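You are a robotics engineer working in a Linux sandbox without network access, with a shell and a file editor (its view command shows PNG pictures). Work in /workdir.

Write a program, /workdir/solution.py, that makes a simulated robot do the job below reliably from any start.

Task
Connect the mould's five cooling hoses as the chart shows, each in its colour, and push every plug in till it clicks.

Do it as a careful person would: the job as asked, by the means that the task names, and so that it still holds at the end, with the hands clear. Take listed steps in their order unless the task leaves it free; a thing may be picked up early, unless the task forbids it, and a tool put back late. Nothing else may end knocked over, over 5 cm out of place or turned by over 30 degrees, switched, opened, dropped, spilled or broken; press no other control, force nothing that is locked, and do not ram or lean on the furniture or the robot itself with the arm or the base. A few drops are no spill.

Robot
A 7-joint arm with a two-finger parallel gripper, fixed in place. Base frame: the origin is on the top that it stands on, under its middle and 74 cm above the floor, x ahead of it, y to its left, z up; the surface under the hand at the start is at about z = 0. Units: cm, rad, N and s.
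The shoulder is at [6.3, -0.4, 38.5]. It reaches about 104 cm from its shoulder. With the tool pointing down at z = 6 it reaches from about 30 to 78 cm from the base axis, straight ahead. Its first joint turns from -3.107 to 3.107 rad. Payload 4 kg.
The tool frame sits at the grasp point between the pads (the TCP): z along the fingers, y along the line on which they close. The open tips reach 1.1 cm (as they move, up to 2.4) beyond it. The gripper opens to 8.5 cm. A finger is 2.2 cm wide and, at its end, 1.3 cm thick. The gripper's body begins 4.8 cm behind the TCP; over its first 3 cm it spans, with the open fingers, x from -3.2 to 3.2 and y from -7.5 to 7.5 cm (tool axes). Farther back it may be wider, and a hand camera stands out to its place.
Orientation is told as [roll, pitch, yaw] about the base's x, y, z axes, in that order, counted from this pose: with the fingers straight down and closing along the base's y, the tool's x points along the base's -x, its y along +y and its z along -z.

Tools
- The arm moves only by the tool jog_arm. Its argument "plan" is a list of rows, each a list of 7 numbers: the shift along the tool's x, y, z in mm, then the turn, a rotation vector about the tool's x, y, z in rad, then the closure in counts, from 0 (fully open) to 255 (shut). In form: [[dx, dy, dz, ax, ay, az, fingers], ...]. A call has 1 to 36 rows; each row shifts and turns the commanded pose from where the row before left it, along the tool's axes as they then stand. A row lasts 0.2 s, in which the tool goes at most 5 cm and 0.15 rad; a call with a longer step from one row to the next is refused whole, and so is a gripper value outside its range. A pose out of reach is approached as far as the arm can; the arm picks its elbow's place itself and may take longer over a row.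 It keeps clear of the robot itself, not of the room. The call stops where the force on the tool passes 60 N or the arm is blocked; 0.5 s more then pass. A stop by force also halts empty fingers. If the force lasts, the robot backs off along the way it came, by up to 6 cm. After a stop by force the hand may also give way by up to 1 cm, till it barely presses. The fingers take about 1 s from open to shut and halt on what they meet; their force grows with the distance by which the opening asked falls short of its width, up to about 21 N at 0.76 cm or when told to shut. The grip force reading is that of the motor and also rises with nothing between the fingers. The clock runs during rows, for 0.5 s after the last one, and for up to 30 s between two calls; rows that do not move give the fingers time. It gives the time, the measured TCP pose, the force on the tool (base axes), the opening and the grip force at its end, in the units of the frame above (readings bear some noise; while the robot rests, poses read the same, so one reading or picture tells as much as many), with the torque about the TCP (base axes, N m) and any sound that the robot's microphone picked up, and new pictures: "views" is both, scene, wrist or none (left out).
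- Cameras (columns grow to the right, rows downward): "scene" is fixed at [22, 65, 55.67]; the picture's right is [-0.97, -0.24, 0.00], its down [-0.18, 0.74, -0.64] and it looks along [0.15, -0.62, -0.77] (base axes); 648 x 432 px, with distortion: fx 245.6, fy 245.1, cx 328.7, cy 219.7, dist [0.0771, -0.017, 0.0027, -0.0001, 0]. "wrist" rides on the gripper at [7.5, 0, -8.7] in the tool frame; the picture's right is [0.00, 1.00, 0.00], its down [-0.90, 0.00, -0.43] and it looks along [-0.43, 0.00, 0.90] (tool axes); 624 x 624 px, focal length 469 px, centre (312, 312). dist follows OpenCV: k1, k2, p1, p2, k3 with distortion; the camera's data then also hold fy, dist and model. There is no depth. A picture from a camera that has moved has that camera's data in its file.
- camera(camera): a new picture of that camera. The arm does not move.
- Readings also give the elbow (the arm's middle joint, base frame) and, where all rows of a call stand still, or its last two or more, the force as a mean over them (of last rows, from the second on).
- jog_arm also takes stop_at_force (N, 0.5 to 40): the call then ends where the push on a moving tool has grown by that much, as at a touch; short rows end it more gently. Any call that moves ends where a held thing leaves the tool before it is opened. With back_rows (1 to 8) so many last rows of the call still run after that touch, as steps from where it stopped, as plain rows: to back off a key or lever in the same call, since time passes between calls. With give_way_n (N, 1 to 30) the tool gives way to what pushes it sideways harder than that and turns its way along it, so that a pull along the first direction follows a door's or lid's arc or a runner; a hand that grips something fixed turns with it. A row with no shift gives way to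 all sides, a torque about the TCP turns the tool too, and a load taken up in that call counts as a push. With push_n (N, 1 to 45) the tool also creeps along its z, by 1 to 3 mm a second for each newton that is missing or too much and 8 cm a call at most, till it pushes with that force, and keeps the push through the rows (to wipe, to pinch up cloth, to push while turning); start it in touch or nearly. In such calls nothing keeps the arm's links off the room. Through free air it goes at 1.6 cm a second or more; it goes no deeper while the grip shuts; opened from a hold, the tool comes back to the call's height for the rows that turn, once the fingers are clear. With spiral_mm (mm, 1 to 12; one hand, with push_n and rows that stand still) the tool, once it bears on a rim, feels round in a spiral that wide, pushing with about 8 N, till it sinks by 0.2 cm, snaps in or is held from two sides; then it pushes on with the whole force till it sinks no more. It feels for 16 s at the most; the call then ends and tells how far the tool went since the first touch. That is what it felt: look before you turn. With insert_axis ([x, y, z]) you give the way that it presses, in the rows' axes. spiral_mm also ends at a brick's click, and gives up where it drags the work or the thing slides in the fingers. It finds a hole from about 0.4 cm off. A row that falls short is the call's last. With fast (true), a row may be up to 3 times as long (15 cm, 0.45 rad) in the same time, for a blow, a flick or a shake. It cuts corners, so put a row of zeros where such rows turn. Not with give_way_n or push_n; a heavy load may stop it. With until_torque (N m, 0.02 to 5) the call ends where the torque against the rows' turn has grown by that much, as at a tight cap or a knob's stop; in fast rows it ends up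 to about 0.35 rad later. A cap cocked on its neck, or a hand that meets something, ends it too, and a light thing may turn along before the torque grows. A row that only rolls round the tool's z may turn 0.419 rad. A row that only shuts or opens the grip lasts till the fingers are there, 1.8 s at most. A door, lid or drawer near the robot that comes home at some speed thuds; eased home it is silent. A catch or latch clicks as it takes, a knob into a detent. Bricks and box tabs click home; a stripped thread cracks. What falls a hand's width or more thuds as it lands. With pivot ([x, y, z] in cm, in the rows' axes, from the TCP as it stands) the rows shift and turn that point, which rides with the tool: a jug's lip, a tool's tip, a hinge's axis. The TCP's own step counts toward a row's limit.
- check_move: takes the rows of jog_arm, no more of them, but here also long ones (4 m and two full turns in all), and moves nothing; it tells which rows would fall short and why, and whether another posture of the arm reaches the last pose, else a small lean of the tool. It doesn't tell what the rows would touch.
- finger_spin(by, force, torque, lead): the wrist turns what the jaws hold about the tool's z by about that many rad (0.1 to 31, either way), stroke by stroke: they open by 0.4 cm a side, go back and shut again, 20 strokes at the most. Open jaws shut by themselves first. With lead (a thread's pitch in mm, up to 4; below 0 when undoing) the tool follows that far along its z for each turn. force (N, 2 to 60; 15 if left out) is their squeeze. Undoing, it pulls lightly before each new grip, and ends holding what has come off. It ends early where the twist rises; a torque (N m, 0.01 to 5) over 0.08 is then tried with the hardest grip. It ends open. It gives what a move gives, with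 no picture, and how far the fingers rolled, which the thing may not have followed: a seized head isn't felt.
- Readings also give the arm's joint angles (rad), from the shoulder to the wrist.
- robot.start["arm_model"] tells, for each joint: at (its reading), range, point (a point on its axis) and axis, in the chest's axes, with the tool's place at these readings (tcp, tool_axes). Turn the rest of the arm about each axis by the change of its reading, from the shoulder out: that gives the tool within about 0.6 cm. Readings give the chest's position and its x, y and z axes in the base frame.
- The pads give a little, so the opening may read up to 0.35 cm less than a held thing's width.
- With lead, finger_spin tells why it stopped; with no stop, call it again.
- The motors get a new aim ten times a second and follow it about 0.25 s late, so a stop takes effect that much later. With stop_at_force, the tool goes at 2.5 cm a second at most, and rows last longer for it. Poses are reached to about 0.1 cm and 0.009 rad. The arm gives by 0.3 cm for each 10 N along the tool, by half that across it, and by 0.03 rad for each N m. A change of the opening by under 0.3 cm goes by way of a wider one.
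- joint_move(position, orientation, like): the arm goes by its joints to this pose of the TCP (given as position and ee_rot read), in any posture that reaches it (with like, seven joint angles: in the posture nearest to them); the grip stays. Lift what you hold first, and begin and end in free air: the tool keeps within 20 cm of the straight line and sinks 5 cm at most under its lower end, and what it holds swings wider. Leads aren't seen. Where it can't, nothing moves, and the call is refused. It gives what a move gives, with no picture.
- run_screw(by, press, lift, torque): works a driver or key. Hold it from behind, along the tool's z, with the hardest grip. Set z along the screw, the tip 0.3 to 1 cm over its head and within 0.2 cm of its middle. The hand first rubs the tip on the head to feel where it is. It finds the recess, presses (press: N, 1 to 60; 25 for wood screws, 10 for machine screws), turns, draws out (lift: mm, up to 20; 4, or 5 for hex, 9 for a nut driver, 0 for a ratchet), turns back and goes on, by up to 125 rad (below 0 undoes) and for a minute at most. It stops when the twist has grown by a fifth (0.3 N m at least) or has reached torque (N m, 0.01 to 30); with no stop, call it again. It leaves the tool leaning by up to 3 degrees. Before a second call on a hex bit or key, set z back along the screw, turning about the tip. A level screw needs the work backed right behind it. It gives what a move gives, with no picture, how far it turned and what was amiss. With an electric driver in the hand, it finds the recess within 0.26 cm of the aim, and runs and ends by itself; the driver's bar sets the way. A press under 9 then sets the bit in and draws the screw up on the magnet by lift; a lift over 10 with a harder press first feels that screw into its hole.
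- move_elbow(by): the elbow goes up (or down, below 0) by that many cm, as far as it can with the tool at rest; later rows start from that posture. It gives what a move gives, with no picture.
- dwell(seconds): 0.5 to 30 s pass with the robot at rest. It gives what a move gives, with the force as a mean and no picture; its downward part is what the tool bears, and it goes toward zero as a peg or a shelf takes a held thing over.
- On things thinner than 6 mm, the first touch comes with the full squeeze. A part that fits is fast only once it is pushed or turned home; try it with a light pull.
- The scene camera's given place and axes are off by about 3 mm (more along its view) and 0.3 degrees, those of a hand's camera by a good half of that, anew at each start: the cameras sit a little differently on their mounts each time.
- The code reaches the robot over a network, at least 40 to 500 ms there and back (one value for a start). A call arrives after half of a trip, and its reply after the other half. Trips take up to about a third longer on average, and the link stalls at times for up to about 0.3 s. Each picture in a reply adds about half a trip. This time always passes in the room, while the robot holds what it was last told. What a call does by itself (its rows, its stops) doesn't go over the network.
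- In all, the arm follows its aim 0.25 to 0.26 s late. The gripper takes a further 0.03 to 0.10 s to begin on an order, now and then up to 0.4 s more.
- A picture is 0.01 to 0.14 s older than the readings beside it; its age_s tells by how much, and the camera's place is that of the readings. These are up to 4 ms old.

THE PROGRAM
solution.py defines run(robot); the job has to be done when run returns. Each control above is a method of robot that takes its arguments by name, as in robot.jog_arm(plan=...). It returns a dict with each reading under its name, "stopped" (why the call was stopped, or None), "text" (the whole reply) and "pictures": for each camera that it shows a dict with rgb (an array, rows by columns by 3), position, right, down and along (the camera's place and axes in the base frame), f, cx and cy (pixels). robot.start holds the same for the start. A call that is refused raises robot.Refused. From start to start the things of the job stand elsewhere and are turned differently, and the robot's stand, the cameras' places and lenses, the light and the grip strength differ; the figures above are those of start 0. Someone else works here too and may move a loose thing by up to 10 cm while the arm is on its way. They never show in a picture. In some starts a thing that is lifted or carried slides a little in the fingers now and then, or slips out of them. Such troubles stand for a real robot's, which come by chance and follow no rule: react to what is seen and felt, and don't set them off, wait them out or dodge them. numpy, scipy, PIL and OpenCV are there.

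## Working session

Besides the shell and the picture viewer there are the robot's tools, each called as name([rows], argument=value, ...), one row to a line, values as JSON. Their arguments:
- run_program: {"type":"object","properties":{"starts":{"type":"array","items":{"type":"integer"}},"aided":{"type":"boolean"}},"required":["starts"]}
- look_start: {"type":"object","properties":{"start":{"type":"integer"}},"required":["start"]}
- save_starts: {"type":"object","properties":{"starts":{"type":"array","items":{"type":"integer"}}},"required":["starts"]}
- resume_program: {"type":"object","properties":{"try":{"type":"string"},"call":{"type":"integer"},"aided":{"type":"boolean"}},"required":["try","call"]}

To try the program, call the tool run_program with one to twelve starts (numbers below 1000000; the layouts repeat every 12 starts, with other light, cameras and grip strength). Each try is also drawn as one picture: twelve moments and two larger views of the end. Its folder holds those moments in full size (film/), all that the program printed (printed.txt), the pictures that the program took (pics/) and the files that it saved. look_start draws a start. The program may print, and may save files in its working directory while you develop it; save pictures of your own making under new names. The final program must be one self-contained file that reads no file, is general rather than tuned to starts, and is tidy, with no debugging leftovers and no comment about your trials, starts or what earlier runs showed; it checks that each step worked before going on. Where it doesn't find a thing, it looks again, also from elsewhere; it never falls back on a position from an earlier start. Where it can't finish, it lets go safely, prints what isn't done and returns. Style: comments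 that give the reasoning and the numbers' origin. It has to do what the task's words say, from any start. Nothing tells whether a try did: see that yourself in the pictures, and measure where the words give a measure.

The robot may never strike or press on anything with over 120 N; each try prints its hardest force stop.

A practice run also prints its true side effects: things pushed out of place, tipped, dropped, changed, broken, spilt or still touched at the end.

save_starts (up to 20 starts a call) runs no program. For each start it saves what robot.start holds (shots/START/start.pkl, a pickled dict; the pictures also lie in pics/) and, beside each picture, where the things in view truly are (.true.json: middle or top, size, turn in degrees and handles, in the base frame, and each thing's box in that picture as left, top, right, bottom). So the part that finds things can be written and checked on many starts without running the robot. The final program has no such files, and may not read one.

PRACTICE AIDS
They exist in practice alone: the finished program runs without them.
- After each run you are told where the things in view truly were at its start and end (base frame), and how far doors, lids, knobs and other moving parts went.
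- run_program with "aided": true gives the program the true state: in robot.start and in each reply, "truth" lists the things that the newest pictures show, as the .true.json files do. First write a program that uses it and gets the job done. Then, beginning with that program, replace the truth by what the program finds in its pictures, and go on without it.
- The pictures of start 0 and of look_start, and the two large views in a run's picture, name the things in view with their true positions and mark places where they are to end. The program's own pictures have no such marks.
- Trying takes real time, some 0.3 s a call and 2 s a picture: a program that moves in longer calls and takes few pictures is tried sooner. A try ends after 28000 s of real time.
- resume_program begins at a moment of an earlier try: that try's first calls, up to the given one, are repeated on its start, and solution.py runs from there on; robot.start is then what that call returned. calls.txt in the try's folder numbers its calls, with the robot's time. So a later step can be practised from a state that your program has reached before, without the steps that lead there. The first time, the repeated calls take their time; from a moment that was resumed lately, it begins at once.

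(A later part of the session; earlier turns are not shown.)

```bash
cd /workdir/dev; cat p4_plug.py
```

```text
# ---------------------------------------------------------------- plugs in pictures

class Plug:
    """A plug's colour, the point where the hose enters it, and its axis towards the tip."""

    def __init__(self, colour, back, axis, score=0.0, socket=None):
        self.colour, self.back, self.axis = colour, np.asarray(back, float), unit(axis)
        self.score, self.socket = score, socket

    def moved(self, p, R):
        return Plug(self.colour, p + R @ self.back, R @ self.axis, self.score, self.socket)

    def in_tool(self, p, R):
        return self.moved(-R.T @ p, R.T)

    def at(self, s):
        return self.back + np.multiply.outer(s, self.axis)

    def apart(self, other):
        ends = np.array([0.0, PLUG_LENGTH])
        return norm(self.at(ends) - other.at(ends)).max()


def outline():
    """Points on the edges of a plug as a camera sees it. Each row holds the place (along the
    plug, sideways, towards the camera), the outward normal (along, sideways) and a weight."""
    def flank(s, radius, weight=1.0):
        return [(s, side * radius, 0, 0, side, weight) for side in (-1, 1)]

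    def ring(s, radius, angles, out, weight):
        return [(s, radius * math.sin(a), radius * math.cos(a), out, 0, weight) for a in angles]

    sleeve = [row for s in (0.9, 1.5, 2.1, 2.7) for row in flank(s, SLEEVE_RADIUS)]
    sleeve += flank(0.3, 0.65) + flank(-0.4, HOSE_RADIUS)
    sleeve += ring(SLEEVE_END, SLEEVE_RADIUS, (-0.7, -0.3, 0.3, 0.7), 1, 1.5)
    sleeve += ring(0.0, 0.58, (-1.1, -0.5, 0.5, 1.1), -1, 1.0)
    brass = flank(3.7, HEX_RADIUS, 0.5) + flank(4.5, NIPPLE_RADIUS) + flank(5.0, NIPPLE_RADIUS)
    brass += ring(SLEEVE_END, SLEEVE_RADIUS, (-0.7, 0.7), -1, 0.5)
    brass += ring(PLUG_LENGTH, 0.3, (-0.5, 0.5), 1, 2.0)
    return np.array(sleeve + brass), len(sleeve)


OUTLINE, SLEEVE_ROWS = outline()


def plug_scores(views, colour, back, axis, reach, sharp=0.0):
    """How well plug poses fit the pictures, from 0 to 1.

    Colours are compared reach cm inside and outside the outline. Highlights and reflections
    blur those, so a share of the score (sharp) can go to any step in the raw picture."""
    s, side, near, out_s, out_side, weight = OUTLINE.T
    total, count = 0.0, 0.0
    for view in views:
        ray = unit(back + 2.7 * axis - view.eye)
        sideways = unit(np.cross(axis, ray))
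        # A tip that points at the camera shows its far rim in outline.
        lift = near * np.where(s == PLUG_LENGTH, np.sign(dot(ray, axis))[:, None], 1)
        frame = np.stack([axis, sideways, np.cross(axis, sideways)], 1)
        points = back[:, None] + np.stack([s + 0 * lift, side + 0 * lift, lift], -1) @ frame
        uv = view.project(points)
        normal = view.project(points + 0.1 * np.c_[out_s, out_side, 0 * s] @ frame) - uv
        length = norm(normal)[..., None] + 1e-6
        step = normal / length * np.maximum(1.2, 10 * reach * length)
        both = np.stack([uv - step, uv + step])
        inside, outside = np.concatenate([lookup(view.maps[colour], both[:, :, :SLEEVE_ROWS]),
                                          lookup(view.maps["brass"], both[:, :, SLEEVE_ROWS:])], -1)
        fit = inside - outside
        if sharp:
            inside, outside = lookup(view.rgb, np.stack([uv - normal / length, uv + normal / length]))
            contrast = norm(inside - outside) / (norm(inside + outside) + 0.15)
            fit = (1 - sharp) * fit + sharp * 1.5 * contrast / (contrast + 0.15)
        seen = weight * view.shows(points, uv) / weight.sum()
        total, count = total + (seen * fit).sum(1), count + seen.sum(1)
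    return total / np.maximum(count, min(2, len(views)))


def climb(score, x, spread, rounds, rng):
    """Random search for the best score near x, narrowing as the best samples gather."""
    scatter = np.diag(spread)
    for _ in range(rounds):
        tries = x + rng.standard_normal((100, len(x))) @ scatter
        best = tries[np.argsort(-score(tries))[:14]]
        steps, x = best - x, best.mean(0)
        scatter = np.linalg.cholesky(0.7 * steps.T @ steps / 14 + 0.3 * scatter.T @ scatter).T
    return x


def fit_plug(views, plug, stages):
    """Refine a plug's pose. A stage is (reach, sharp) for plug_scores and a search radius."""
    rng = np.random.default_rng(0)
    views = [view for view in views if view.shows(plug.at(np.array([0.0, 2.7, 5.0]))).any()] or views
    for reach, sharp, radius in stages:
        middle, axis, turns = plug.at(2.7), plug.axis, np.array(square_to(plug.axis))

        def pose(x):
            tilted = unit(axis + x[:, 3:] @ turns)
            return middle + x[:, :3] - 2.7 * tilted, tilted

        def score(x):
            back, tilted = pose(x)
            sunk = np.maximum(0, 0.7 - back[:, 2] - tilted[:, 2] * np.array([[0.75], [HEX_END]])).max(0)
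            return plug_scores(views, plug.colour, back, tilted, reach, sharp) - 0.5 * sunk

        back, axis = pose(climb(score, np.zeros(5), radius * np.array([1, 1, 1, 0.4, 0.4]), 6, rng)[None])
        plug = Plug(plug.colour, back[0], axis[0])
    plug.score = plug_scores(views, plug.colour, plug.back[None], plug.axis[None], 0.25)[0]
    return plug


ROUGH = ((0.35, 0.0, 0.5), (0.15, 0.0, 0.2))
FINE = ((0.4, 0.0, 0.6), (0.15, 0.0, 0.2), (0.1, 0.6, 0.07))


def fit_held(view, plug, R):
    """Refine the pose of a plug between the pads, which leave it only their own plane.

    One picture tells its distance by its length, but its tilt only faintly, so it is taken
    to have stayed as it was unless the picture says otherwise."""
    rng, flat = np.random.default_rng(0), R[:, 1]
    frame = np.array([plug.axis, np.cross(flat, plug.axis), flat])

    def pose(x):
        axis = unit(plug.axis + x[:, 3:] @ frame[1:])
        return plug.at(2.2) + x[:, :3] @ frame - 2.2 * axis, axis

    def score(x, reach, sharp):
        unlikely = np.log1p((x / [0.4, 0.12, 0.12, 0.015, 0.03]) ** 2).sum(1)
        return plug_scores([view], plug.colour, *pose(x), reach, sharp) - 0.012 * unlikely

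    slides = np.arange(-2.0, 2.1, 0.1)[:, None] * np.eye(5)[0]
    x = slides[score(slides, 0.3, 0.0).argmax()]
    for reach, sharp, radius in ((0.25, 0.0, 0.3), (0.12, 0.5, 0.2), (0.1, 0.75, 0.1)):
        x = climb(lambda y: score(y, reach, sharp), x, radius * np.array([0.6, 1, 0.3, 0.3, 0.1]), 9, rng)
    back, axis = pose(x[None])
    return Plug(plug.colour, back[0], axis[0], plug_scores([view], plug.colour, back, axis, 0.25)[0])


def sphere(count):
    """Directions spread evenly on a spiral."""
    z = 1 - (2 * np.arange(count) + 1) / count
    return heading(2.39996 * np.arange(count)) * np.sqrt(1 - z * z)[:, None] + z[:, None] * UP


def share(views, name, points):
    """The part of the pictures showing these points in which they are of that colour."""
    seen = np.array([view.shows(points) for view in views])
    return (seen * [view.at(name, points) for view in views]).sum(0) / np.maximum(seen.sum(0), 2)


def plug_guesses(views, sockets):
    """Rough plug poses, the best first: brass that the pictures agree on, a sleeve behind it."""
    spots = [np.zeros((0, 3))]
    for view in views:
        blobs = view.maps["fitting"]
        peaks = np.argwhere((blobs > 0.45) & (blobs == cv2.dilate(blobs, np.ones((9, 9)))))[:150, ::-1]
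        if len(peaks):
            along = view.on_level(peaks[:, None], np.arange(0.75, 25, 0.3)[:, None])
            spots.append(along[np.arange(len(peaks)), share(views, "fitting", along).argmax(1)])
    spots = np.concatenate(spots)
    spots = spots[norm((spots[:, None] - (sockets - UP)) * [1, 1, 0.8]).min(-1) > 1.5]
    if not len(spots):
        return []
    agreed, kept = share(views, "fitting", spots), []
    for i in np.argsort(-agreed):
        if agreed[i] > 0.3 and (not kept or norm(spots[kept] - spots[i]).min() > 0.7):
            kept.append(i)
    spots, axes, guesses = spots[kept[:120]], sphere(200), []
    behind = spots[:, None, None] - axes[:, None] * np.array([[1.8], [3.0]])
    for colour in COLOURS if kept else ():
        sleeve = (share(views, colour, behind) * (behind[..., 2] > 0.1)).mean(-1)
        spot, way = np.nonzero((sleeve > 0.45) & (sleeve >= np.sort(sleeve, 1)[:, -6, None]))
        if len(spot):
            spot, way, s = np.tile(spot, 3), np.tile(way, 3), np.repeat([3.5, 4.1, 4.7], len(spot))
            back = spots[spot] - s[:, None] * axes[way]
            scores = plug_scores(views, colour, back, axes[way], 0.45)
            best = [max(np.flatnonzero(spot == i), key=scores.__getitem__) for i in set(spot)]
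            guesses += [Plug(colour, back[i], axes[way[i]], scores[i]) for i in best if scores[i] > 0.22]
    return sorted(guesses, key=lambda guess: -guess.score)


# ---------------------------------------------------------------- hoses in pictures

STRIDE = 1.5  # of a traced hose
SURE = 0.42  # a hose that is plain in the pictures comes to a price of 0.1 to 0.3, a lost one to over 0.5


def trail_maps(view):
    """For each colour, the price of a hose's centre line at each pixel: 0 on the middle of a
    thin stripe of it, 1 on plain ground, between on wide fields and under other hoses."""
    masks = {c: cv2.morphologyEx((view.maps[c] > 0.5).astype(np.uint8), cv2.MORPH_CLOSE, np.ones((3, 3)))
             for c in COLOURS}
    anything = cv2.dilate(np.maximum.reduce([*masks.values(), view.maps["fitting"] > 0.3]), np.ones((3, 3)))
    for colour, mask in masks.items():
        inside = cv2.distanceTransform(mask, cv2.DIST_L2, 5)
        outside = cv2.distanceTransform(1 - mask, cv2.DIST_L2, 5)
        widest = cv2.dilate(inside, np.ones((13, 13)))
        price = np.where(mask, 0.4 * (1 - inside / np.maximum(widest, 1)), np.minimum(0.4 + outside / 8, 1))
        price = np.where(mask & (widest > 12), 0.35, np.where(anything, np.minimum(price, 0.6), price))
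        view.maps[colour + " trail"] = cv2.GaussianBlur(price.astype(np.float32), (0, 0), 1.0)


def trail_price(views, colour, points):
    total, count = 0.0, 0.0
    for view in views:
        uv = view.project(points)
        seen = view.shows(points, uv)
        total, count = total + seen * lookup(view.maps[colour + " trail"], uv), count + seen
    # What fewer than two pictures show is neither ruled out nor confirmed.
    missing = np.maximum(0, 2.2 - count)
    return (total + 0.7 * missing) / (count + missing)


def rank_in_cell(keys):
    """For each row, how many earlier rows round to the same whole numbers."""
    cells = np.round(keys).astype(np.int64) @ (997 ** np.arange(keys.shape[1]))
    order = np.argsort(cells, kind="stable")
    rank = np.empty(len(cells), int)
    rank[order] = np.arange(len(cells)) - np.searchsorted(cells[order], cells[order])
    return rank


def trace(views, plug, room, goal=None):
    """Follow the hose from a plug for its whole length, keeping the best ways at each stride.

    goal is the far plug, if known. Gives the ways, each running two strides on into the
    far plug, and their mean prices."""
    rng = np.random.default_rng(0)
    ways, heads, bends, prices = plug.back[None, None], -plug.axis[None], np.zeros((1, 3)), np.zeros(1)
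    strides = round(HOSE_LENGTH[plug.colour] / STRIDE)
    stride = HOSE_LENGTH[plug.colour] / strides
    for left in range(strides - 1, -3, -1):
        parent = np.repeat(np.arange(len(ways)), max(8, 2400 // len(ways)))
        # A springy hose changes its bend but slowly.
        change = rng.standard_normal((len(parent), 3)) * rng.choice([0.08, 0.25], (len(parent), 1))
        head = unit(heads[parent] + 0.7 * bends[parent] + change)
        bend, point = head - heads[parent], ways[parent, -1] + head * stride
        price = prices[parent] + trail_price(views, plug.colour, point)
        price += 0.6 * dot(bend, bend) + 1.4 * norm(bend - 0.7 * bends[parent]) ** 2
        price += 2 * np.maximum(0, 0.3 - np.minimum(point[:, 2], room.distance(point) + 0.5))
        price += 0.2 * np.maximum(0, point[:, 2] - 14 - 0.4 * HOSE_LENGTH[plug.colour])  # no arch is higher
        ahead = np.maximum(0, norm(point - goal.back) - stride * abs(left) - 1.5) if goal else 0.0
        # No place may hold many ways, so that both branches at a crossing live on.
        keep = np.argsort(price + ahead)
        keep = keep[rank_in_cell(np.c_[point / 0.3, head / 0.25][keep]) == 0]
        keep = keep[rank_in_cell(point[keep] / 1.5) < 20][:300]
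        ways = np.concatenate([ways[parent[keep]], point[keep, None]], 1)
        heads, bends, prices = head[keep], bend[keep], price[keep]
    return ways, prices / (strides + 2)


class Hose:
    """A hose as the pictures show it: its centre line, a Plug at either end (a seated one
    first), a price that tells how poorly they show it, and the share of it that they bear out."""

    def __init__(self, line, plugs, price, shown=1.0):
        self.line, self.plugs, self.price, self.shown = line, plugs, price, shown
        self.colour, self.seated = plugs[0].colour, sum(plug.socket is not None for plug in plugs)
        self.plain = price < SURE and min(plug.score for plug in plugs) > 0.45

    def moved(self, p, R):
        return Hose(self.line @ R.T + p, [plug.moved(p, R) for plug in self.plugs], self.price)

    def spine(self):
        """Points about a stride apart from sleeve to sleeve, as many for all hoses of a colour."""
        line = resample(np.r_[[self.plugs[0].at(2.2)], self.line, [self.plugs[1].at(2.2)]], 0.1)
        return line[np.linspace(0, len(line) - 1, round(HOSE_LENGTH[self.colour] / STRIDE) + 4).astype(int)]

    def body(self):
        """Balls (x, y, z, radius) that fill the hose and its plugs."""
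        s = np.array([0.6, 1.3, 2.0, 2.7, 3.5, 4.3, 5.0])
        line = resample(self.line, 0.5)
        return np.concatenate([np.c_[line, np.full(len(line), HOSE_RADIUS)]] + [
            np.c_[plug.at(s), np.where(s < HEX_END, 0.8, NIPPLE_RADIUS)] for plug in self.plugs])


def seated(colour, name, sockets):
    """The plug that is home in a socket: its hex rests on the mouth."""
    return Plug(colour, sockets[name] + HEX_END * UP, -UP, 0.85, name)


def curve(plugs, bulge):
    """A hose that leaves both plugs in line with them, as a Bezier curve; bulge sets its length."""
    t = np.linspace(0, 1, 25)[:, None]
    a, b, c, d = plugs[0].back, plugs[0].at(-bulge), plugs[1].at(-bulge), plugs[1].back
    return (1 - t) ** 3 * a + 3 * t * (1 - t) * ((1 - t) * b + t * c) + t ** 3 * d


def guessed(plugs):
    """The hose between two plugs as it would run by itself."""
    length = HOSE_LENGTH[plugs[0].colour]
    lines = [curve(plugs, bulge) for bulge in np.linspace(0.1, 0.8, 22) * length]
    return Hose(min(lines, key=lambda line: abs(norm(np.diff(line, axis=0)).sum() - length)), plugs, 0.5)


def drooping(plug, way):
    """The hose from a seated plug as it would come to rest towards a level direction."""
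    span, dip = TAIL[plug.colour]
    back = plug.back * [1, 1, 0] + span * way + (0.8 + 5 * math.sin(dip)) * UP
    return guessed([plug, Plug(plug.colour, back, way * math.cos(dip) - UP * math.sin(dip))])


def loose_plugs(views, sockets):
    tried, plugs = [], []
    for guess in plug_guesses(views, sockets):
        if len(tried) < 22 and not (any(p.colour == guess.colour and p.apart(guess) < 1.5 for p in tried) or any(
                p.score > 0.7 and norm(p.at(3.8) - guess.at(3.8)) < 1.2 for p in tried)):
            tried.append(fit_plug(views, guess, ROUGH))
    for plug in sorted(tried, key=lambda p: -p.score):
        if plug.score > 0.4 and all(norm(plug.at(3.8) - other.at(3.8)) > 1.1 for other in plugs):
            plugs.append(plug)
    return plugs


def far_plug(views, colour, ways, prices):
    """The plug that best ends one of the traced ways; its score is 0 where none is seen."""
    # The strides don't measure the length exactly, so it may sit a little either way.
    way, shift = np.repeat(np.arange(len(ways)), 5), np.tile([-1.6, -0.8, 0, 0.8, 1.6], len(ways))
    axis = unit(ways[way, -1] - ways[way, -3])
    back = ways[way, -3] + shift[:, None] * axis
    best = (plug_scores(views, colour, back, axis, 0.45) - 4 * prices[way]).argmax()
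    far = fit_plug(views, Plug(colour, back[best], axis[best]), ROUGH)
    return far if far.score > 0.3 else Plug(colour, ways[way[best], -3], axis[best])


def hose_options(views, room, plug, ends, known):
    """The hose from a plug to each of the ends that it may have; known if there is but one."""
    ways, prices = trace(views, plug, room, ends[0] if known else None)
    if not known:
        far = far_plug(views, plug.colour, ways, prices)
        ends = ends + [far] * all(far.apart(end) > 2 for end in ends)
    for end in ends:
        miss = np.maximum(0, norm(ways[:, -3] - end.back) - 1.2) + norm(unit(ways[:, -1] - ways[:, -3]) - end.axis)
        best = (prices + 0.05 * miss).argmin()
        if miss[best] < 4:
            line = np.r_[ways[best, :-3], [end.back]]
            price = prices[best] + 0.05 * miss[best] + 0.2 * (1.7 - plug.score - end.score)
            shown = np.cumsum(0.45 - trail_price(views, plug.colour, line)).argmax() / (len(line) - 1)
            yield Hose(line[::-1], [end, plug], price) if end.socket else Hose(line, [plug, end], price, shown)


def seen_again(views, hose):
    """A hose of the last look, priced by the new pictures; a fresh trace is to be preferred."""
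    plugs = [plug if plug.socket else fit_plug(views, plug, ROUGH[1:]) for plug in hose.plugs]
    price = trail_price(views, hose.colour, hose.line).mean() + 0.2 * (1.7 - sum(plug.score for plug in plugs)) + 0.12
    return Hose(hose.line, plugs, min(price, 0.48) if hose.seated == 2 else price)


def find_hoses(views, room, sockets, home, before):
    """All hoses that the pictures show; home names the sockets that have their plugs."""
    def gain(choice):
        total = sum(0.6 + 0.3 * hose.seated - hose.price for hose in choice)
        for one, other in itertools.combinations(choice, 2):
            if any(norm(a.at(2.7) - b.at(2.7)) < 1.1 for a in one.plugs for b in other.plugs):
                return -1.0
            total -= 0.4 * np.mean(cKDTree(resample(one.line, 0.3)).query(other.line)[0] < 0.5)
        return total

    def names(plugs):
        return {plug.socket for plug in plugs if plug.socket}

    plugs, hoses = loose_plugs(views, np.array(list(sockets.values()))), []
    for colour in COLOURS:
        lines = [[seated(colour, name, sockets) for name in line[1:] if name in home]
                 for line in CHART if line[0] == colour]
        ends = [line[0] for line in lines if len(line) == 1]
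        wanted = sum(2 - len(line) for line in lines)
        ends += [plug for plug in plugs if plug.colour == colour][:wanted + bool(wanted)]
        options = [seen_again(views, hose) for hose in before if hose.colour == colour
                   and (hose.plain or hose.seated == 2) and names(hose.plugs) in map(names, lines)]
        for line in lines:
            if len(line) == 2:
                options += [guessed(line), *hose_options(views, room, line[0], line[1:], True),
                            *hose_options(views, room, line[1], line[:1], True)]
        for plug in ends:
            partners = [end for end in ends if end is not plug and not (end.socket and plug.socket)]
            options += hose_options(views, room, plug, partners, False)
        choices = (choice for size in range(len(lines) + 1) for choice in itertools.combinations(options, size))
        # No more hoses can lie loose than the chart has lines not yet begun.
        hoses += max((choice for choice in choices if sum(not hose.seated for hose in choice) <= lines.count([])), key=gain)
    return hoses
```

```bash
cd /workdir/dev; cat p6_station.py p7_plan.py
```

```text
# ---------------------------------------------------------------- the station

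class Station:
    """The mould and the manifold, found and measured, and the hoses round them as last seen."""

    # Camera places and what they aim at, in the mould's frame: two from the front and two from
    # above. The hoses run along u, so it is this difference that tells their height.
    VIEWS = (((-26, 33, 44), (-20, 8, 6)), ((-27, 3, 55), (-22, 11, 4)),
             ((5, 3, 55), (2, 11, 4)), ((5, 33, 44), (0, 8, 6)))
    MORE_VIEWS = (((22, 16, 48), (14, 6, 4)), ((-10, -10, 54), (-8, -4, 6)), ((-36, 20, 56), (-34, 8, 4)))
    # The bores show dark, and so can be measured, from 15 to 35 degrees off their axis.
    SOCKET_VIEWS = (((0, 17, 38), (-3, 0, 10)), ((-14, 3, 41), (-12, 0, 9)), ((-21, 16, 36), (-22, 0, 8)),
                    ((12, 8, 40), (0, 0, 10)), ((-32, 10, 38), (-22, 0, 8)))

    def __init__(self, arm):
        self.arm = arm
        self.mount = Mount(arm, arm.robot.start["pictures"]["wrist"])
        self.fixed = robot_room()
        self.blocks = Room()  # the big things among those, which hide what lies behind them
        self.origin, self.axes, self.yaw = np.zeros(3), np.eye(3), 0.0
        self.sockets, self.hoses = {}, []
        self.home = set()  # the sockets whose plugs have clicked in
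        self.edge = 0.0  # the bench is known to reach this far to the front

    def world(self, uvz):
        return self.origin + np.asarray(uvz, float) @ self.axes.T

    def local(self, points):
        return (points - self.origin) @ self.axes

    def room(self, without=None, near=None):
        """The room with the hoses in it, but for one of them or its part near a point."""
        bodies = [np.zeros((0, 4))]
        for hose in self.hoses:
            body = hose.body()
            if hose is not without:
                bodies.append(body)
            elif near is not None:
                bodies.append(body[norm(body[:, :3] - near) > 8])
        room = Room(self.fixed.boxes, np.concatenate(bodies))
        for name in self.home:
            room.add(self.sockets[name] + 2 * UP, (0, 0, 1.3), radius=HEX_RADIUS)
        return room

    def planner(self, opening, without=None, held=None, tether=None):
        return Planner(self.arm.kin, self.room(without), self.axes[:, 1], opening, held, tether)

    def picture(self, fingers_hide=True):
        picture = self.arm.robot.camera(camera="wrist")["pictures"]["wrist"]
        view = View(picture, self.mount, self.arm.opening if fingers_hide else None)
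        view.hide_behind(self.blocks.boxes)
        return view

    def look(self, eye, target, rolls=None):
        """A picture from near eye, as a list; it is empty if the arm can't get there."""
        outward = unit(eye * [1, 1, 0])
        shifts = np.array([0 * UP, 7 * outward, -7 * outward, -14 * outward, 8 * unit(eye - target)])
        rolls = np.arange(8) * math.pi / 4 if rolls is None else rolls
        shift, roll = np.repeat(shifts, len(rolls), 0), np.tile(rolls, len(shifts))
        p, R = self.mount.poses(eye + shift, target, heading(self.yaw + roll))
        planner = self.planner(WIDE)
        try:
            self.arm.travel(lambda start: planner.route(start, p, R, 0.2 * norm(shift)))
        except NoWay:
            log('no way to look from', self.local(eye))
            return []
        # Wide open, the fingers leave most of the picture free. Only up here can they catch no hose.
        if self.arm.opening < WIDE - 0.5:
            self.arm.fingers(WIDE)
        return [self.picture()]

    def sweep(self, places):
        nearest = min(places, places[::-1], key=lambda order: norm(self.world(order[0][0]) - self.arm.p))
        return [view for eye, target in nearest for view in self.look(self.world(eye), self.world(target))]

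    def find(self):
        """Look round from high up till the pattern of the ten sockets shows, then measure it."""
        first, best = bearing(self.arm.p), (None, None, 0.0)
        for turn, radius in ((0, 45), (-0.45, 55), (0.45, 55), (0, 65), (-0.9, 50), (0.9, 50), (-1.4, 50), (1.4, 50)):
            for view in self.look(45 * heading(first + turn) + 68 * UP, radius * heading(first + turn)):
                best = max(best, sight_station(view), key=lambda sighting: sighting[2])
            if best[2] > 0.8:
                break
        if best[2] < 0.55:
            raise Stuck("the mould wasn't found")
        mould, manifold = best[:2]
        self.furnish(mould, manifold)
        views = self.sweep(self.VIEWS)
        for count, (eye, target) in enumerate(self.SOCKET_VIEWS, 1):
            # Different rolls tell the camera's mounting error from the blocks' places.
            views += self.look(self.world(eye), self.world(target), 2.1 * count + np.array([0, 0.7, -0.7]))
            if count >= 3:
                self.mount.error, *poses, self.sockets, fitting = calibrate(views, mould, manifold)
                if all(sum(name in block for name in fitting) >= 6 for block in (MOULD, MANIFOLD)):
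                    self.furnish(*poses)
                    return views
        raise Stuck("the sockets couldn't be measured")

    def furnish(self, mould, manifold):
        """Put the blocks into the room. Their sizes are measured with the hand camera."""
        self.origin, self.yaw, self.axes = np.r_[mould[:2], 0], mould[2], spin(UP * mould[2])
        room = self.fixed = robot_room()
        room.add(self.world((0.7, 0, 4.15)), (11.7, 5.6, 4.15), self.yaw)
        room.add(np.r_[manifold[:2], 2.9], (5.6, 5.0, 2.9), manifold[2])
        self.blocks = Room(room.boxes[:1] + room.boxes[-2:])
        for u in (-9.9, 11.3):
            room.add(self.world((u, 0, 4.2)), (1.1, 6.6, 4.2), self.yaw)  # the end plates
        room.add(self.world((-11.5, 0, 4.2)), (0.6, 3, 3), self.yaw)  # the locating ring
        room.add(self.world((-2.5, 5.9, 5.5)), (3.5, 0.4, 1.2), self.yaw)  # the latch
        room.add(np.r_[manifold[:2], 0.4], (7.5, 5.6, 0.4), manifold[2])  # the manifold's foot
        for at in {**block_sockets(MOULD, mould), **block_sockets(MANIFOLD, manifold)}.values():
            room.add(at - 2 * UP, (0.4, 0.4, 1.4), self.yaw, radius=0.6)
        # The chart, 42 cm wide and 27 high, stands loose somewhere behind the mould.
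        room.add(self.world((15, -25, 14)), (30, 18, 15), self.yaw)
        room.add(self.world((0, -60, 50)), (150, 17, 60), self.yaw)  # the wall

    def due(self):
        """The hoses that may come next, each with its empty sockets: one that is begun comes first."""
        begun = [line for line in CHART if len(self.home.intersection(line)) == 1]
        stages = ([line for line in stage if self.home.isdisjoint(line)] for stage in STAGES)
        return [(hose, [name for name in names if name not in self.home])
                for colour, *names in begun or next(filter(None, stages), []) for hose in self.hoses
                if hose.colour == colour and hose.seated < 2
                and self.home.intersection(names) == {hose.plugs[0].socket} - {None}]

    def survey(self, views=None, widely=False):
        """Trace all hoses: from more places if one is missing, from nearer if the next isn't plain."""
        views, before = views or self.sweep(self.VIEWS), self.hoses
        if not widely:
            self.read(views, before)
        if widely or len(self.hoses) < len(CHART):
            views += self.sweep(self.MORE_VIEWS)
            self.read(views, before)
        # From either side, a plug shows against the bench rather than against the dark mould.
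        for ways in (((-1, 0.5, 1.2), (1, 0.5, 1.2)), ((0, 1, 1), (0, -0.2, 1))):
            hoses = [hose for hose, _ in self.due()]
            if not hoses or any(hose.plain for hose in hoses):
                break
            hose = min(hoses, key=lambda hose: hose.price)
            spot = hose.line[min(len(hose.line) - 1, round(hose.shown * len(hose.line)) + 3)]
            for way in unit(ways) @ self.axes.T:
                views += self.look(spot + 34 * way, spot)
            self.read(views, before)

    def read(self, views, before):
        """Find the hoses in pictures, and check that no socket has lost its plug."""
        for name in sorted(self.home):
            if sum(find_bore(view, self.sockets[name], 0.3) is not None for view in views) >= 2:
                print(f"Socket {name} is empty again.")
                self.home.remove(name)
        for view in views:
            view.hide_behind(self.blocks.boxes)
            trail_maps(view)
        self.hoses = find_hoses(views, self.blocks, self.sockets, self.home, before)
        self.edge = max([self.edge] + [v for hose in self.hoses if hose.plain
                                       for _, v, z in self.local(hose.line) if abs(z) < 1])
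        log_hoses(self, views)

    def astray(self, hose):
        """Whether a hose's free part lies over or behind the blocks, whose fronts are at v = 5 to 6."""
        return self.local(hose.spine()[-6 * hose.seated:])[:, 1].min() < 3


# ---------------------------------------------------------------- choosing the next move

DEPTH = PLUG_LENGTH - HEX_END  # of a seated nipple
# A plug to take and the socket for it. risk is the part of the price that moving the hose first could save.
Connect = namedtuple("Connect", "price risk hose end name hold lean")
# A hose to take at one Pose, lift by rise and lay down at another.
Shift = namedtuple("Shift", "price hose hold rise drop tether")


def reachable(planner, p, R, price):
    """Postures for poses that the hand can come to along its fingers, their pose's index and price."""
    kin = planner.kin
    q, owner = kin.postures(p, R) if len(p) else (np.zeros((0, 7)), np.zeros(0, int))
    if not len(q):
        return q, owner, price[owner]
    steps, good = kin.slide(q, (p - 7 * R[:, :, 2])[owner], R[owner])
    good &= (kin.room_to_limits(q) > 0.12) & (planner.gaps(steps[:, -1])[0] > 0.8)
    return q[good], owner[good], (price[owner] + kin.strain(q))[good]


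def distinct(q, price, count):
    """The indices of the cheapest postures that aren't much alike."""
    kept = []
    for i in np.argsort(price):
        if len(kept) < count and np.isfinite(price[i]) and all(norm(q[i] - q[k]) > 0.6 for k in kept):
            kept.append(i)
    return kept


def way_in(planner, hold):
    """For Arm.travel: the way to 7 cm short of a hold."""
    return lambda start: planner.route(start, hold.p[None] - 7 * hold.R[:, 2], hold.R[None], near=hold.q)


class Carriage:
    """The ways in which a plug, held so, can be brought upright before its socket.

    legs holds for each way the postures to go through, prices their prices, and falls the
    direction in which the hose will then leave the socket."""

    def __init__(self, station, hose, end, name, held):
        far, mouth, kin = hose.plugs[1 - end], station.sockets[name], station.arm.kin
        # The short hose hangs clear of the bench from its first plug; the long ones drag their tails.
        hangs = not hose.seated and HOSE_LENGTH[hose.colour] < 30
        reach = HOSE_LENGTH[hose.colour] - 3 if hose.seated else np.inf
        self.planner = station.planner(PLUG_GRIP, hose, held, Tether(far.back, reach, 0.1 if hangs else 1.0))
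        side = np.radians(np.arange(15, 166, 15))  # where the hand stands; the front is at 90 degrees
        R = stood_up(held, station.yaw + side + math.pi)
        tip, outward = held.at(PLUG_LENGTH), heading(station.yaw + side)
        if hangs:  # it falls to where its plug last leant: make that in front of the mould, off the hand
            falls = heading(station.yaw + np.radians(np.where(side < 1.5, 128, 52)))
        else:
            falls = unit((far.back - mouth) * [1, 1, 0]) + 0 * outward
        # A hose that leaves on the hand's side comes to lie on the fingers; a whole arch rises above them.
        apart = np.arccos(np.clip(dot(outward, falls), -1, 1))
        price = (0.4 if hose.seated else 1.0) * (2.5 * np.maximum(0, 1.5 - apart) + 6 * np.maximum(0, 0.7 - apart))
        price += 0.8 * np.abs(side - math.pi / 2) + self.tightness(mouth - R @ tip, R)
        clear = np.flatnonzero(np.isfinite(price))
        q, owner, price = reachable(self.planner, (mouth - R @ tip)[clear], R[clear], price[clear])
        owner, legs, good = clear[owner], [], True
        # The plug is measured again 7 cm before the socket, where its hose doesn't hide it.
        stops = [(mouth + 2 * UP + 7 * outward, R)]
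        if hangs:
            stops.append((mouth + 8 * UP + 10 * outward, spin(0.55 * np.cross(UP, falls)) @ R))
        for at, R in stops if len(q) else ():
            steps, reached = kin.slide(q, (at - R @ tip)[owner], R[owner])
            q, good = steps[:, -1], good & reached & (self.planner.gaps(steps)[0].min(1) > 0.3)
            legs.insert(0, q)
        self.legs = np.stack(legs, 1)[good] if legs else np.zeros((0, 1, 7))
        self.prices, self.falls = (price[good], falls[owner[good]]) if legs else (price, falls[:0])

    def tightness(self, p, R):
        """A price for what is near the hand as it pushes the plug in and leaves it."""
        balls, room = np.r_[finger_balls(READY), HAND_BALLS], self.planner.room
        stops = np.stack([p - DEPTH * UP, p + UP, p + UP - 3.5 * R[:, :, 2], p + UP - 7 * R[:, :, 2]], 1)
        centres = place(balls, stops, R[:, None])
        hard = (room.clearance(centres, balls[:, 3]) + 0.6 * (balls[:, 3] < 0.7)).min((1, 2))
        soft = room.hose_gap(centres, balls[:, 3]).min((1, 2))
        return np.where(hard > 0.3, 2 * np.maximum(0, 0.8 - hard) + 0.8 * np.maximum(0, 1 - soft), np.inf)

    def route(self, start):
        return self.planner.plan(start, self.legs[:, 0], self.prices)

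    def start(self, q):
        """The lift from the posture in which the plug is taken and the Route from there, or None."""
        lift = self.planner.way_out(q, 9, UP)
        route = lift and self.route(lift[1])
        return route and (lift[0], route)


class Chooser:
    """Weighs what can be done next. Whatever it gives has a clear way from beginning to end."""

    def __init__(self, station):
        self.station, self.kin = station, station.arm.kin
        self.misses = []  # (what, where) of the holds tried since a plug was last seated

    def missed(self, what, point):
        return sum(norm(point - where) < 2 for kind, where in self.misses if kind == what)

    def choose(self):
        station, due = self.station, self.station.due()
        shifts = sum(kind == "shift" for kind, _ in self.misses)
        # A loose hose on the blocks would be caught under the arches, so it is taken off first.
        for hose in station.hoses if len(station.home) % 2 == 0 and shifts < 2 else ():
            move = not hose.seated and hose.price < SURE + 0.1 and station.astray(hose) and self.shift(hose)
            if move:
                return move
        best = self.connect(due)
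        if best is None or best.risk > 3.5 + 1.5 * shifts:
            hoses = {id(hose): hose for hose, _ in due}.values()
            move = min(filter(None, map(self.shift, hoses)), key=lambda move: move.price, default=None)
            if move and (best is None or move.price + 1 < best.risk):
                return move
        if best is None:
            raise Stuck("no plug can be reached" if due else "the next hose isn't to be seen")
        return best

    # Seating a plug.

    def connect(self, due):
        """The cheapest Connect, or None. Ways are worked out only as long as they can still win."""
        plans, best = [], None
        for hose, names in due:
            # The tail of a hose that is begun mustn't be mixed up with a plug of its twin.
            twins = sum(line[0] == hose.colour and not self.station.home.issuperset(line[1:]) for line in CHART) > 1
            if hose.price < (SURE + 0.05 if hose.seated and twins else SURE + 0.2):
                plans += [plan for end in range(hose.seated, 2) if hose.plugs[end].score > 0
                          for plan in self.holds_for(hose, end, names)]
        planner = self.station.planner(READY)
        for least, plan, carriage in sorted(plans, key=lambda entry: entry[0])[:24]:
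            if best and least > best.price - 0.5:
                break
            start = carriage.start(plan.hold.q)
            log('  prove', plan.hose.colour, plan.end, plan.name, 'least %.1f risk %.1f' % (least, plan.risk), start and 'total %.1f' % (plan.price + start[1].price))
            if start and (best is None or plan.price + start[1].price < best.price):
                if way_in(planner, plan.hold)(self.station.arm.q):
                    best = plan._replace(price=plan.price + start[1].price)
        return best

    def holds_for(self, hose, end, names):
        """For good holds on a plug: the least whole price, the Connect without its way, the Carriage."""
        station, plug = self.station, hose.plugs[end]
        p, R, price, lean = plug_holds(station.room(hose, plug.at(2.7)), plug)
        q, owner, price = reachable(station.planner(READY), p[:24], R[:24], price[:24])
        price = price + 3.0 * self.missed("connect", plug.at(2.7)) + 6 * max(0.0, hose.price - 0.35)
        for name in names if len(q) else ():
            extra, least, carriages = self.aftermath(hose, end, name), np.full(len(q), np.inf), {}
            for value in np.unique(lean[owner]):
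                some = np.flatnonzero(lean[owner] == value)
                carriage = carriages[value] = Carriage(station, hose, end, name, plug.in_tool(p[owner[some[0]]], R[owner[some[0]]]))
                if len(carriage.legs):
                    least[some] = (0.6 * norm(q[some, None] - carriage.legs[:, 0]) + carriage.prices).min(1)
            for i in distinct(q, price + least, 7):
                k = owner[i]
                plan = Connect(price[i] + extra, price[i] + 0.3 * extra, hose, end, name, Pose(p[k], R[k], q[i]), lean[k])
                yield plan.price + least[i], plan, carriages[lean[k]]

    def prospect(self, room, plug):
        """The price of the best hold that the arm would have on a plug; 6 if it had none."""
        p, R, price, _ = plug_holds(room, plug, LEANS[[0, 3, 5]], ROLLS[:24:2])
        return min([6.0, *reachable(self.station.planner(READY), p[:5], R[:5], price[:5])[2]])

    def aftermath(self, hose, end, name):
        """A price for what seating a hose's first plug does to its tail and to other hoses."""
        if hose.seated:
            return 0.0
        station, far, mouth = self.station, hose.plugs[1 - end], self.station.sockets[name]
        line, price = resample(hose.line, 0.3), 0.0
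        for other in station.hoses:
            if other is not hose and not other.seated:
                apart, index = cKDTree(line[:, :2]).query(resample(other.line, 0.3)[:, :2])
                over = (resample(other.line, 0.3)[:, 2] - line[index, 2])[apart < 0.4]
                price += 2.0 * (len(over) > 0 and over.max() > 0.3)  # it would be lifted along
        if HOSE_LENGTH[hose.colour] < 30:
            return price
        # A tail that has to be pushed may buckle and end anywhere; one that is drawn follows.
        way, along = (far.back - mouth) * [1, 1, 0], unit((far.back - hose.plugs[end].back) * [1, 1, 0])
        price += 0.25 * max(0.0, TAIL[hose.colour][0] - way @ along - 3)
        tail = drooping(seated(hose.colour, name, station.sockets), unit(way)).plugs[1]
        over_edge = max(0.0, station.local(tail.at(PLUG_LENGTH))[1] - station.edge - 1)
        return price + 0.6 * self.prospect(station.room(hose), tail) + 0.7 * over_edge

    # Moving a hose so that its plugs lie free.

    def layings(self, hose):
        """(price, turn, Hose) for the best places to lay a hose down, the cheapest first.

        A hose with a seated plug is swung round that plug, a loose one is laid along the bench."""
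        station, room, spine = self.station, self.station.room(hose), hose.spine()
        flat = hose.plain and not station.astray(hose)
        if hose.seated:
            pivot = hose.plugs[0].back
            way = unit((spine[round(hose.shown * (len(spine) - 1))] - pivot) * [1, 1, 0])
            shape = hose if flat else drooping(hose.plugs[0], way)
            now = wrap(bearing(way) - station.yaw - math.pi / 2)  # counted from the front
            motions = [(turn, pivot) for turn in np.radians(np.arange(-78, 79, 6)) - now if abs(turn) > 0.08 or not flat]
        else:
            middle, length = len(spine) // 2, HOSE_LENGTH[hose.colour]
            pivot = spine[middle] * [1, 1, 0]
            way = unit(((spine[-1] - spine[0]) if flat else spine[middle + 1] - spine[middle - 1]) * [1, 1, 0])
            ends = [Plug(hose.colour, pivot + 0.8 * UP + sign * length / 2 * way, sign * way) for sign in (-1, 1)]
            shape = hose if flat else guessed(ends)
            square = wrap(2 * (station.yaw - bearing(way))) / 2
            motions = [(square + turn, station.world((u, v, 0))) for turn in (0, 0.15, -0.15)
                       for u in (-18, -11, -4) for v in (11, 14, 17, 20, 23)]
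        rated = []
        for turn, at in motions:
            new = shape.moved(at - spin(UP * turn) @ pivot, spin(UP * turn))
            v = station.local(new.body()[:, :3])[:, 1]
            price = 0.03 * new.plugs[1].apart(shape.plugs[1]) + max(0.0, v.max() - station.edge + 1)
            price += 0.0 if hose.seated else 0.5 * max(0.0, 9 - v.min())
            for plug in new.plugs[hose.seated:] if price < 6 else ():
                # It won't land exactly there, so the places to either side count too.
                for side in (-1.5, 0, 1.5):
                    near = plug.moved(side * square_to(plug.axis)[0], np.eye(3))
                    price += min([6.0, *plug_holds(room, near, LEANS[[0, 3]], ROLLS[:24:3])[2]]) / 5 / (2 - hose.seated)
            rated.append((price, turn, new))
        rated = [(price + 0.4 * np.mean([self.prospect(room, plug) for plug in new.plugs[hose.seated:]]), turn, new)
                 for price, turn, new in sorted(rated, key=lambda entry: entry[0])[:8]]
        return sorted(rated, key=lambda entry: entry[0])

    def shift(self, hose):
        """The best Shift for a hose, or None."""
        station, spine = self.station, hose.spine()
        room, planner = station.room(hose), station.planner(READY)
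        usable = np.arange(6 * hose.seated, round(hose.shown * (len(spine) - 1)) + (1 if hose.shown == 1 else -1))
        if not len(usable):
            return None
        # A thin hose turns to fit the pads, so they may be set askew to keep the hand off a block.
        index, sign, askew = (grid.ravel() for grid in np.meshgrid(usable, (-1, 1), (0, -0.5, 0.5)))
        axes = sign[:, None] * (spin(askew[:, None] * UP) @ unit(np.gradient(spine, axis=0))[index, :, None])[..., 0]
        p, R, which, lean, _ = holds(spine[index], axes, LEANS[[0, 3, 5]], ROLLS[:24:3])
        index, astray = index[which], station.astray(hose)
        # The farther from the pinch, the more a plug lags behind.
        lag = STRIDE * (len(spine) - 1 - index if hose.seated else 0.6 * np.abs(index - len(spine) / 2))
        price = crowding(room, p, R) + 0.15 * lag + np.abs(askew[which]) + 0.5 * lean + 2 * self.missed("shift", p)
        order = [i for i in np.argsort(price) if price[i] < np.inf][:200]
        p, R, price, index = p[order], R[order], price[order], index[order]
        for worth, turn, new in self.layings(hose)[:4] if order else ():
            p1, R1 = new.spine()[index] + (p - spine[index]) @ spin(UP * turn).T, spin(UP * turn) @ R
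            p1[:, 2] = np.maximum(p1[:, 2], 1.1 - place(finger_balls(READY), 0 * p1, R1)[..., 2].min(1))
            total = price + np.minimum(crowding(room, p1 + UP, R1), 9)
            best = np.argsort(total)[:30]
            q, owner, total = reachable(planner, p[best], R[best], total[best])
            if not len(q):
                continue
            owner = best[owner]
            steps, good = self.kin.slide(q, p1[owner], R1[owner])
            good &= planner.gaps(steps[:, -1])[0] > 0
            for k in distinct(q, np.where(good, total, np.inf), 5):
                i = owner[k]
                # 5 cm clear the other hoses; from behind the blocks the tail has to pass over them.
                rise = max(5.0, 28 - p[i, 2]) if astray else 5.0
                tether = Tether(hose.plugs[0].back, STRIDE * index[i] - 4, 1.0) if hose.seated else Tether(p[i], np.inf, 0.0)
                while rise > 4 and norm(p[i] + rise * UP - tether.point) > tether.reach:
                    rise -= 1
                move = Shift(worth + 0.3 * total[k], hose, Pose(p[i], R[i], q[k]), rise, Pose(p1[i], R1[i], steps[k, -1]), tether)
                if self.way_over(move, q[k]) and way_in(planner, move.hold)(station.arm.q):
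                    log('  shift', hose.colour, 'price %.1f %.1f' % (worth, total[k]), 'turn %.0f rise %.0f' % (math.degrees(turn), rise), station.local(p[i]), '->', station.local(p1[i]))
                    return move
        return None

    def way_over(self, move, q):
        """A Shift's lift from the posture q and, for Arm.travel, its way on from there; or None."""
        planner, (p, R, near) = self.station.planner(HOSE_GRIP, move.hose, tether=move.tether), move.drop

        def find(start):
            return planner.route(start, p[None] + min(move.rise, 10) * UP, R[None], near=near)

        lift = planner.way_out(q, move.rise, UP)
        return lift and find(lift[1]) and (lift[0], find)
```

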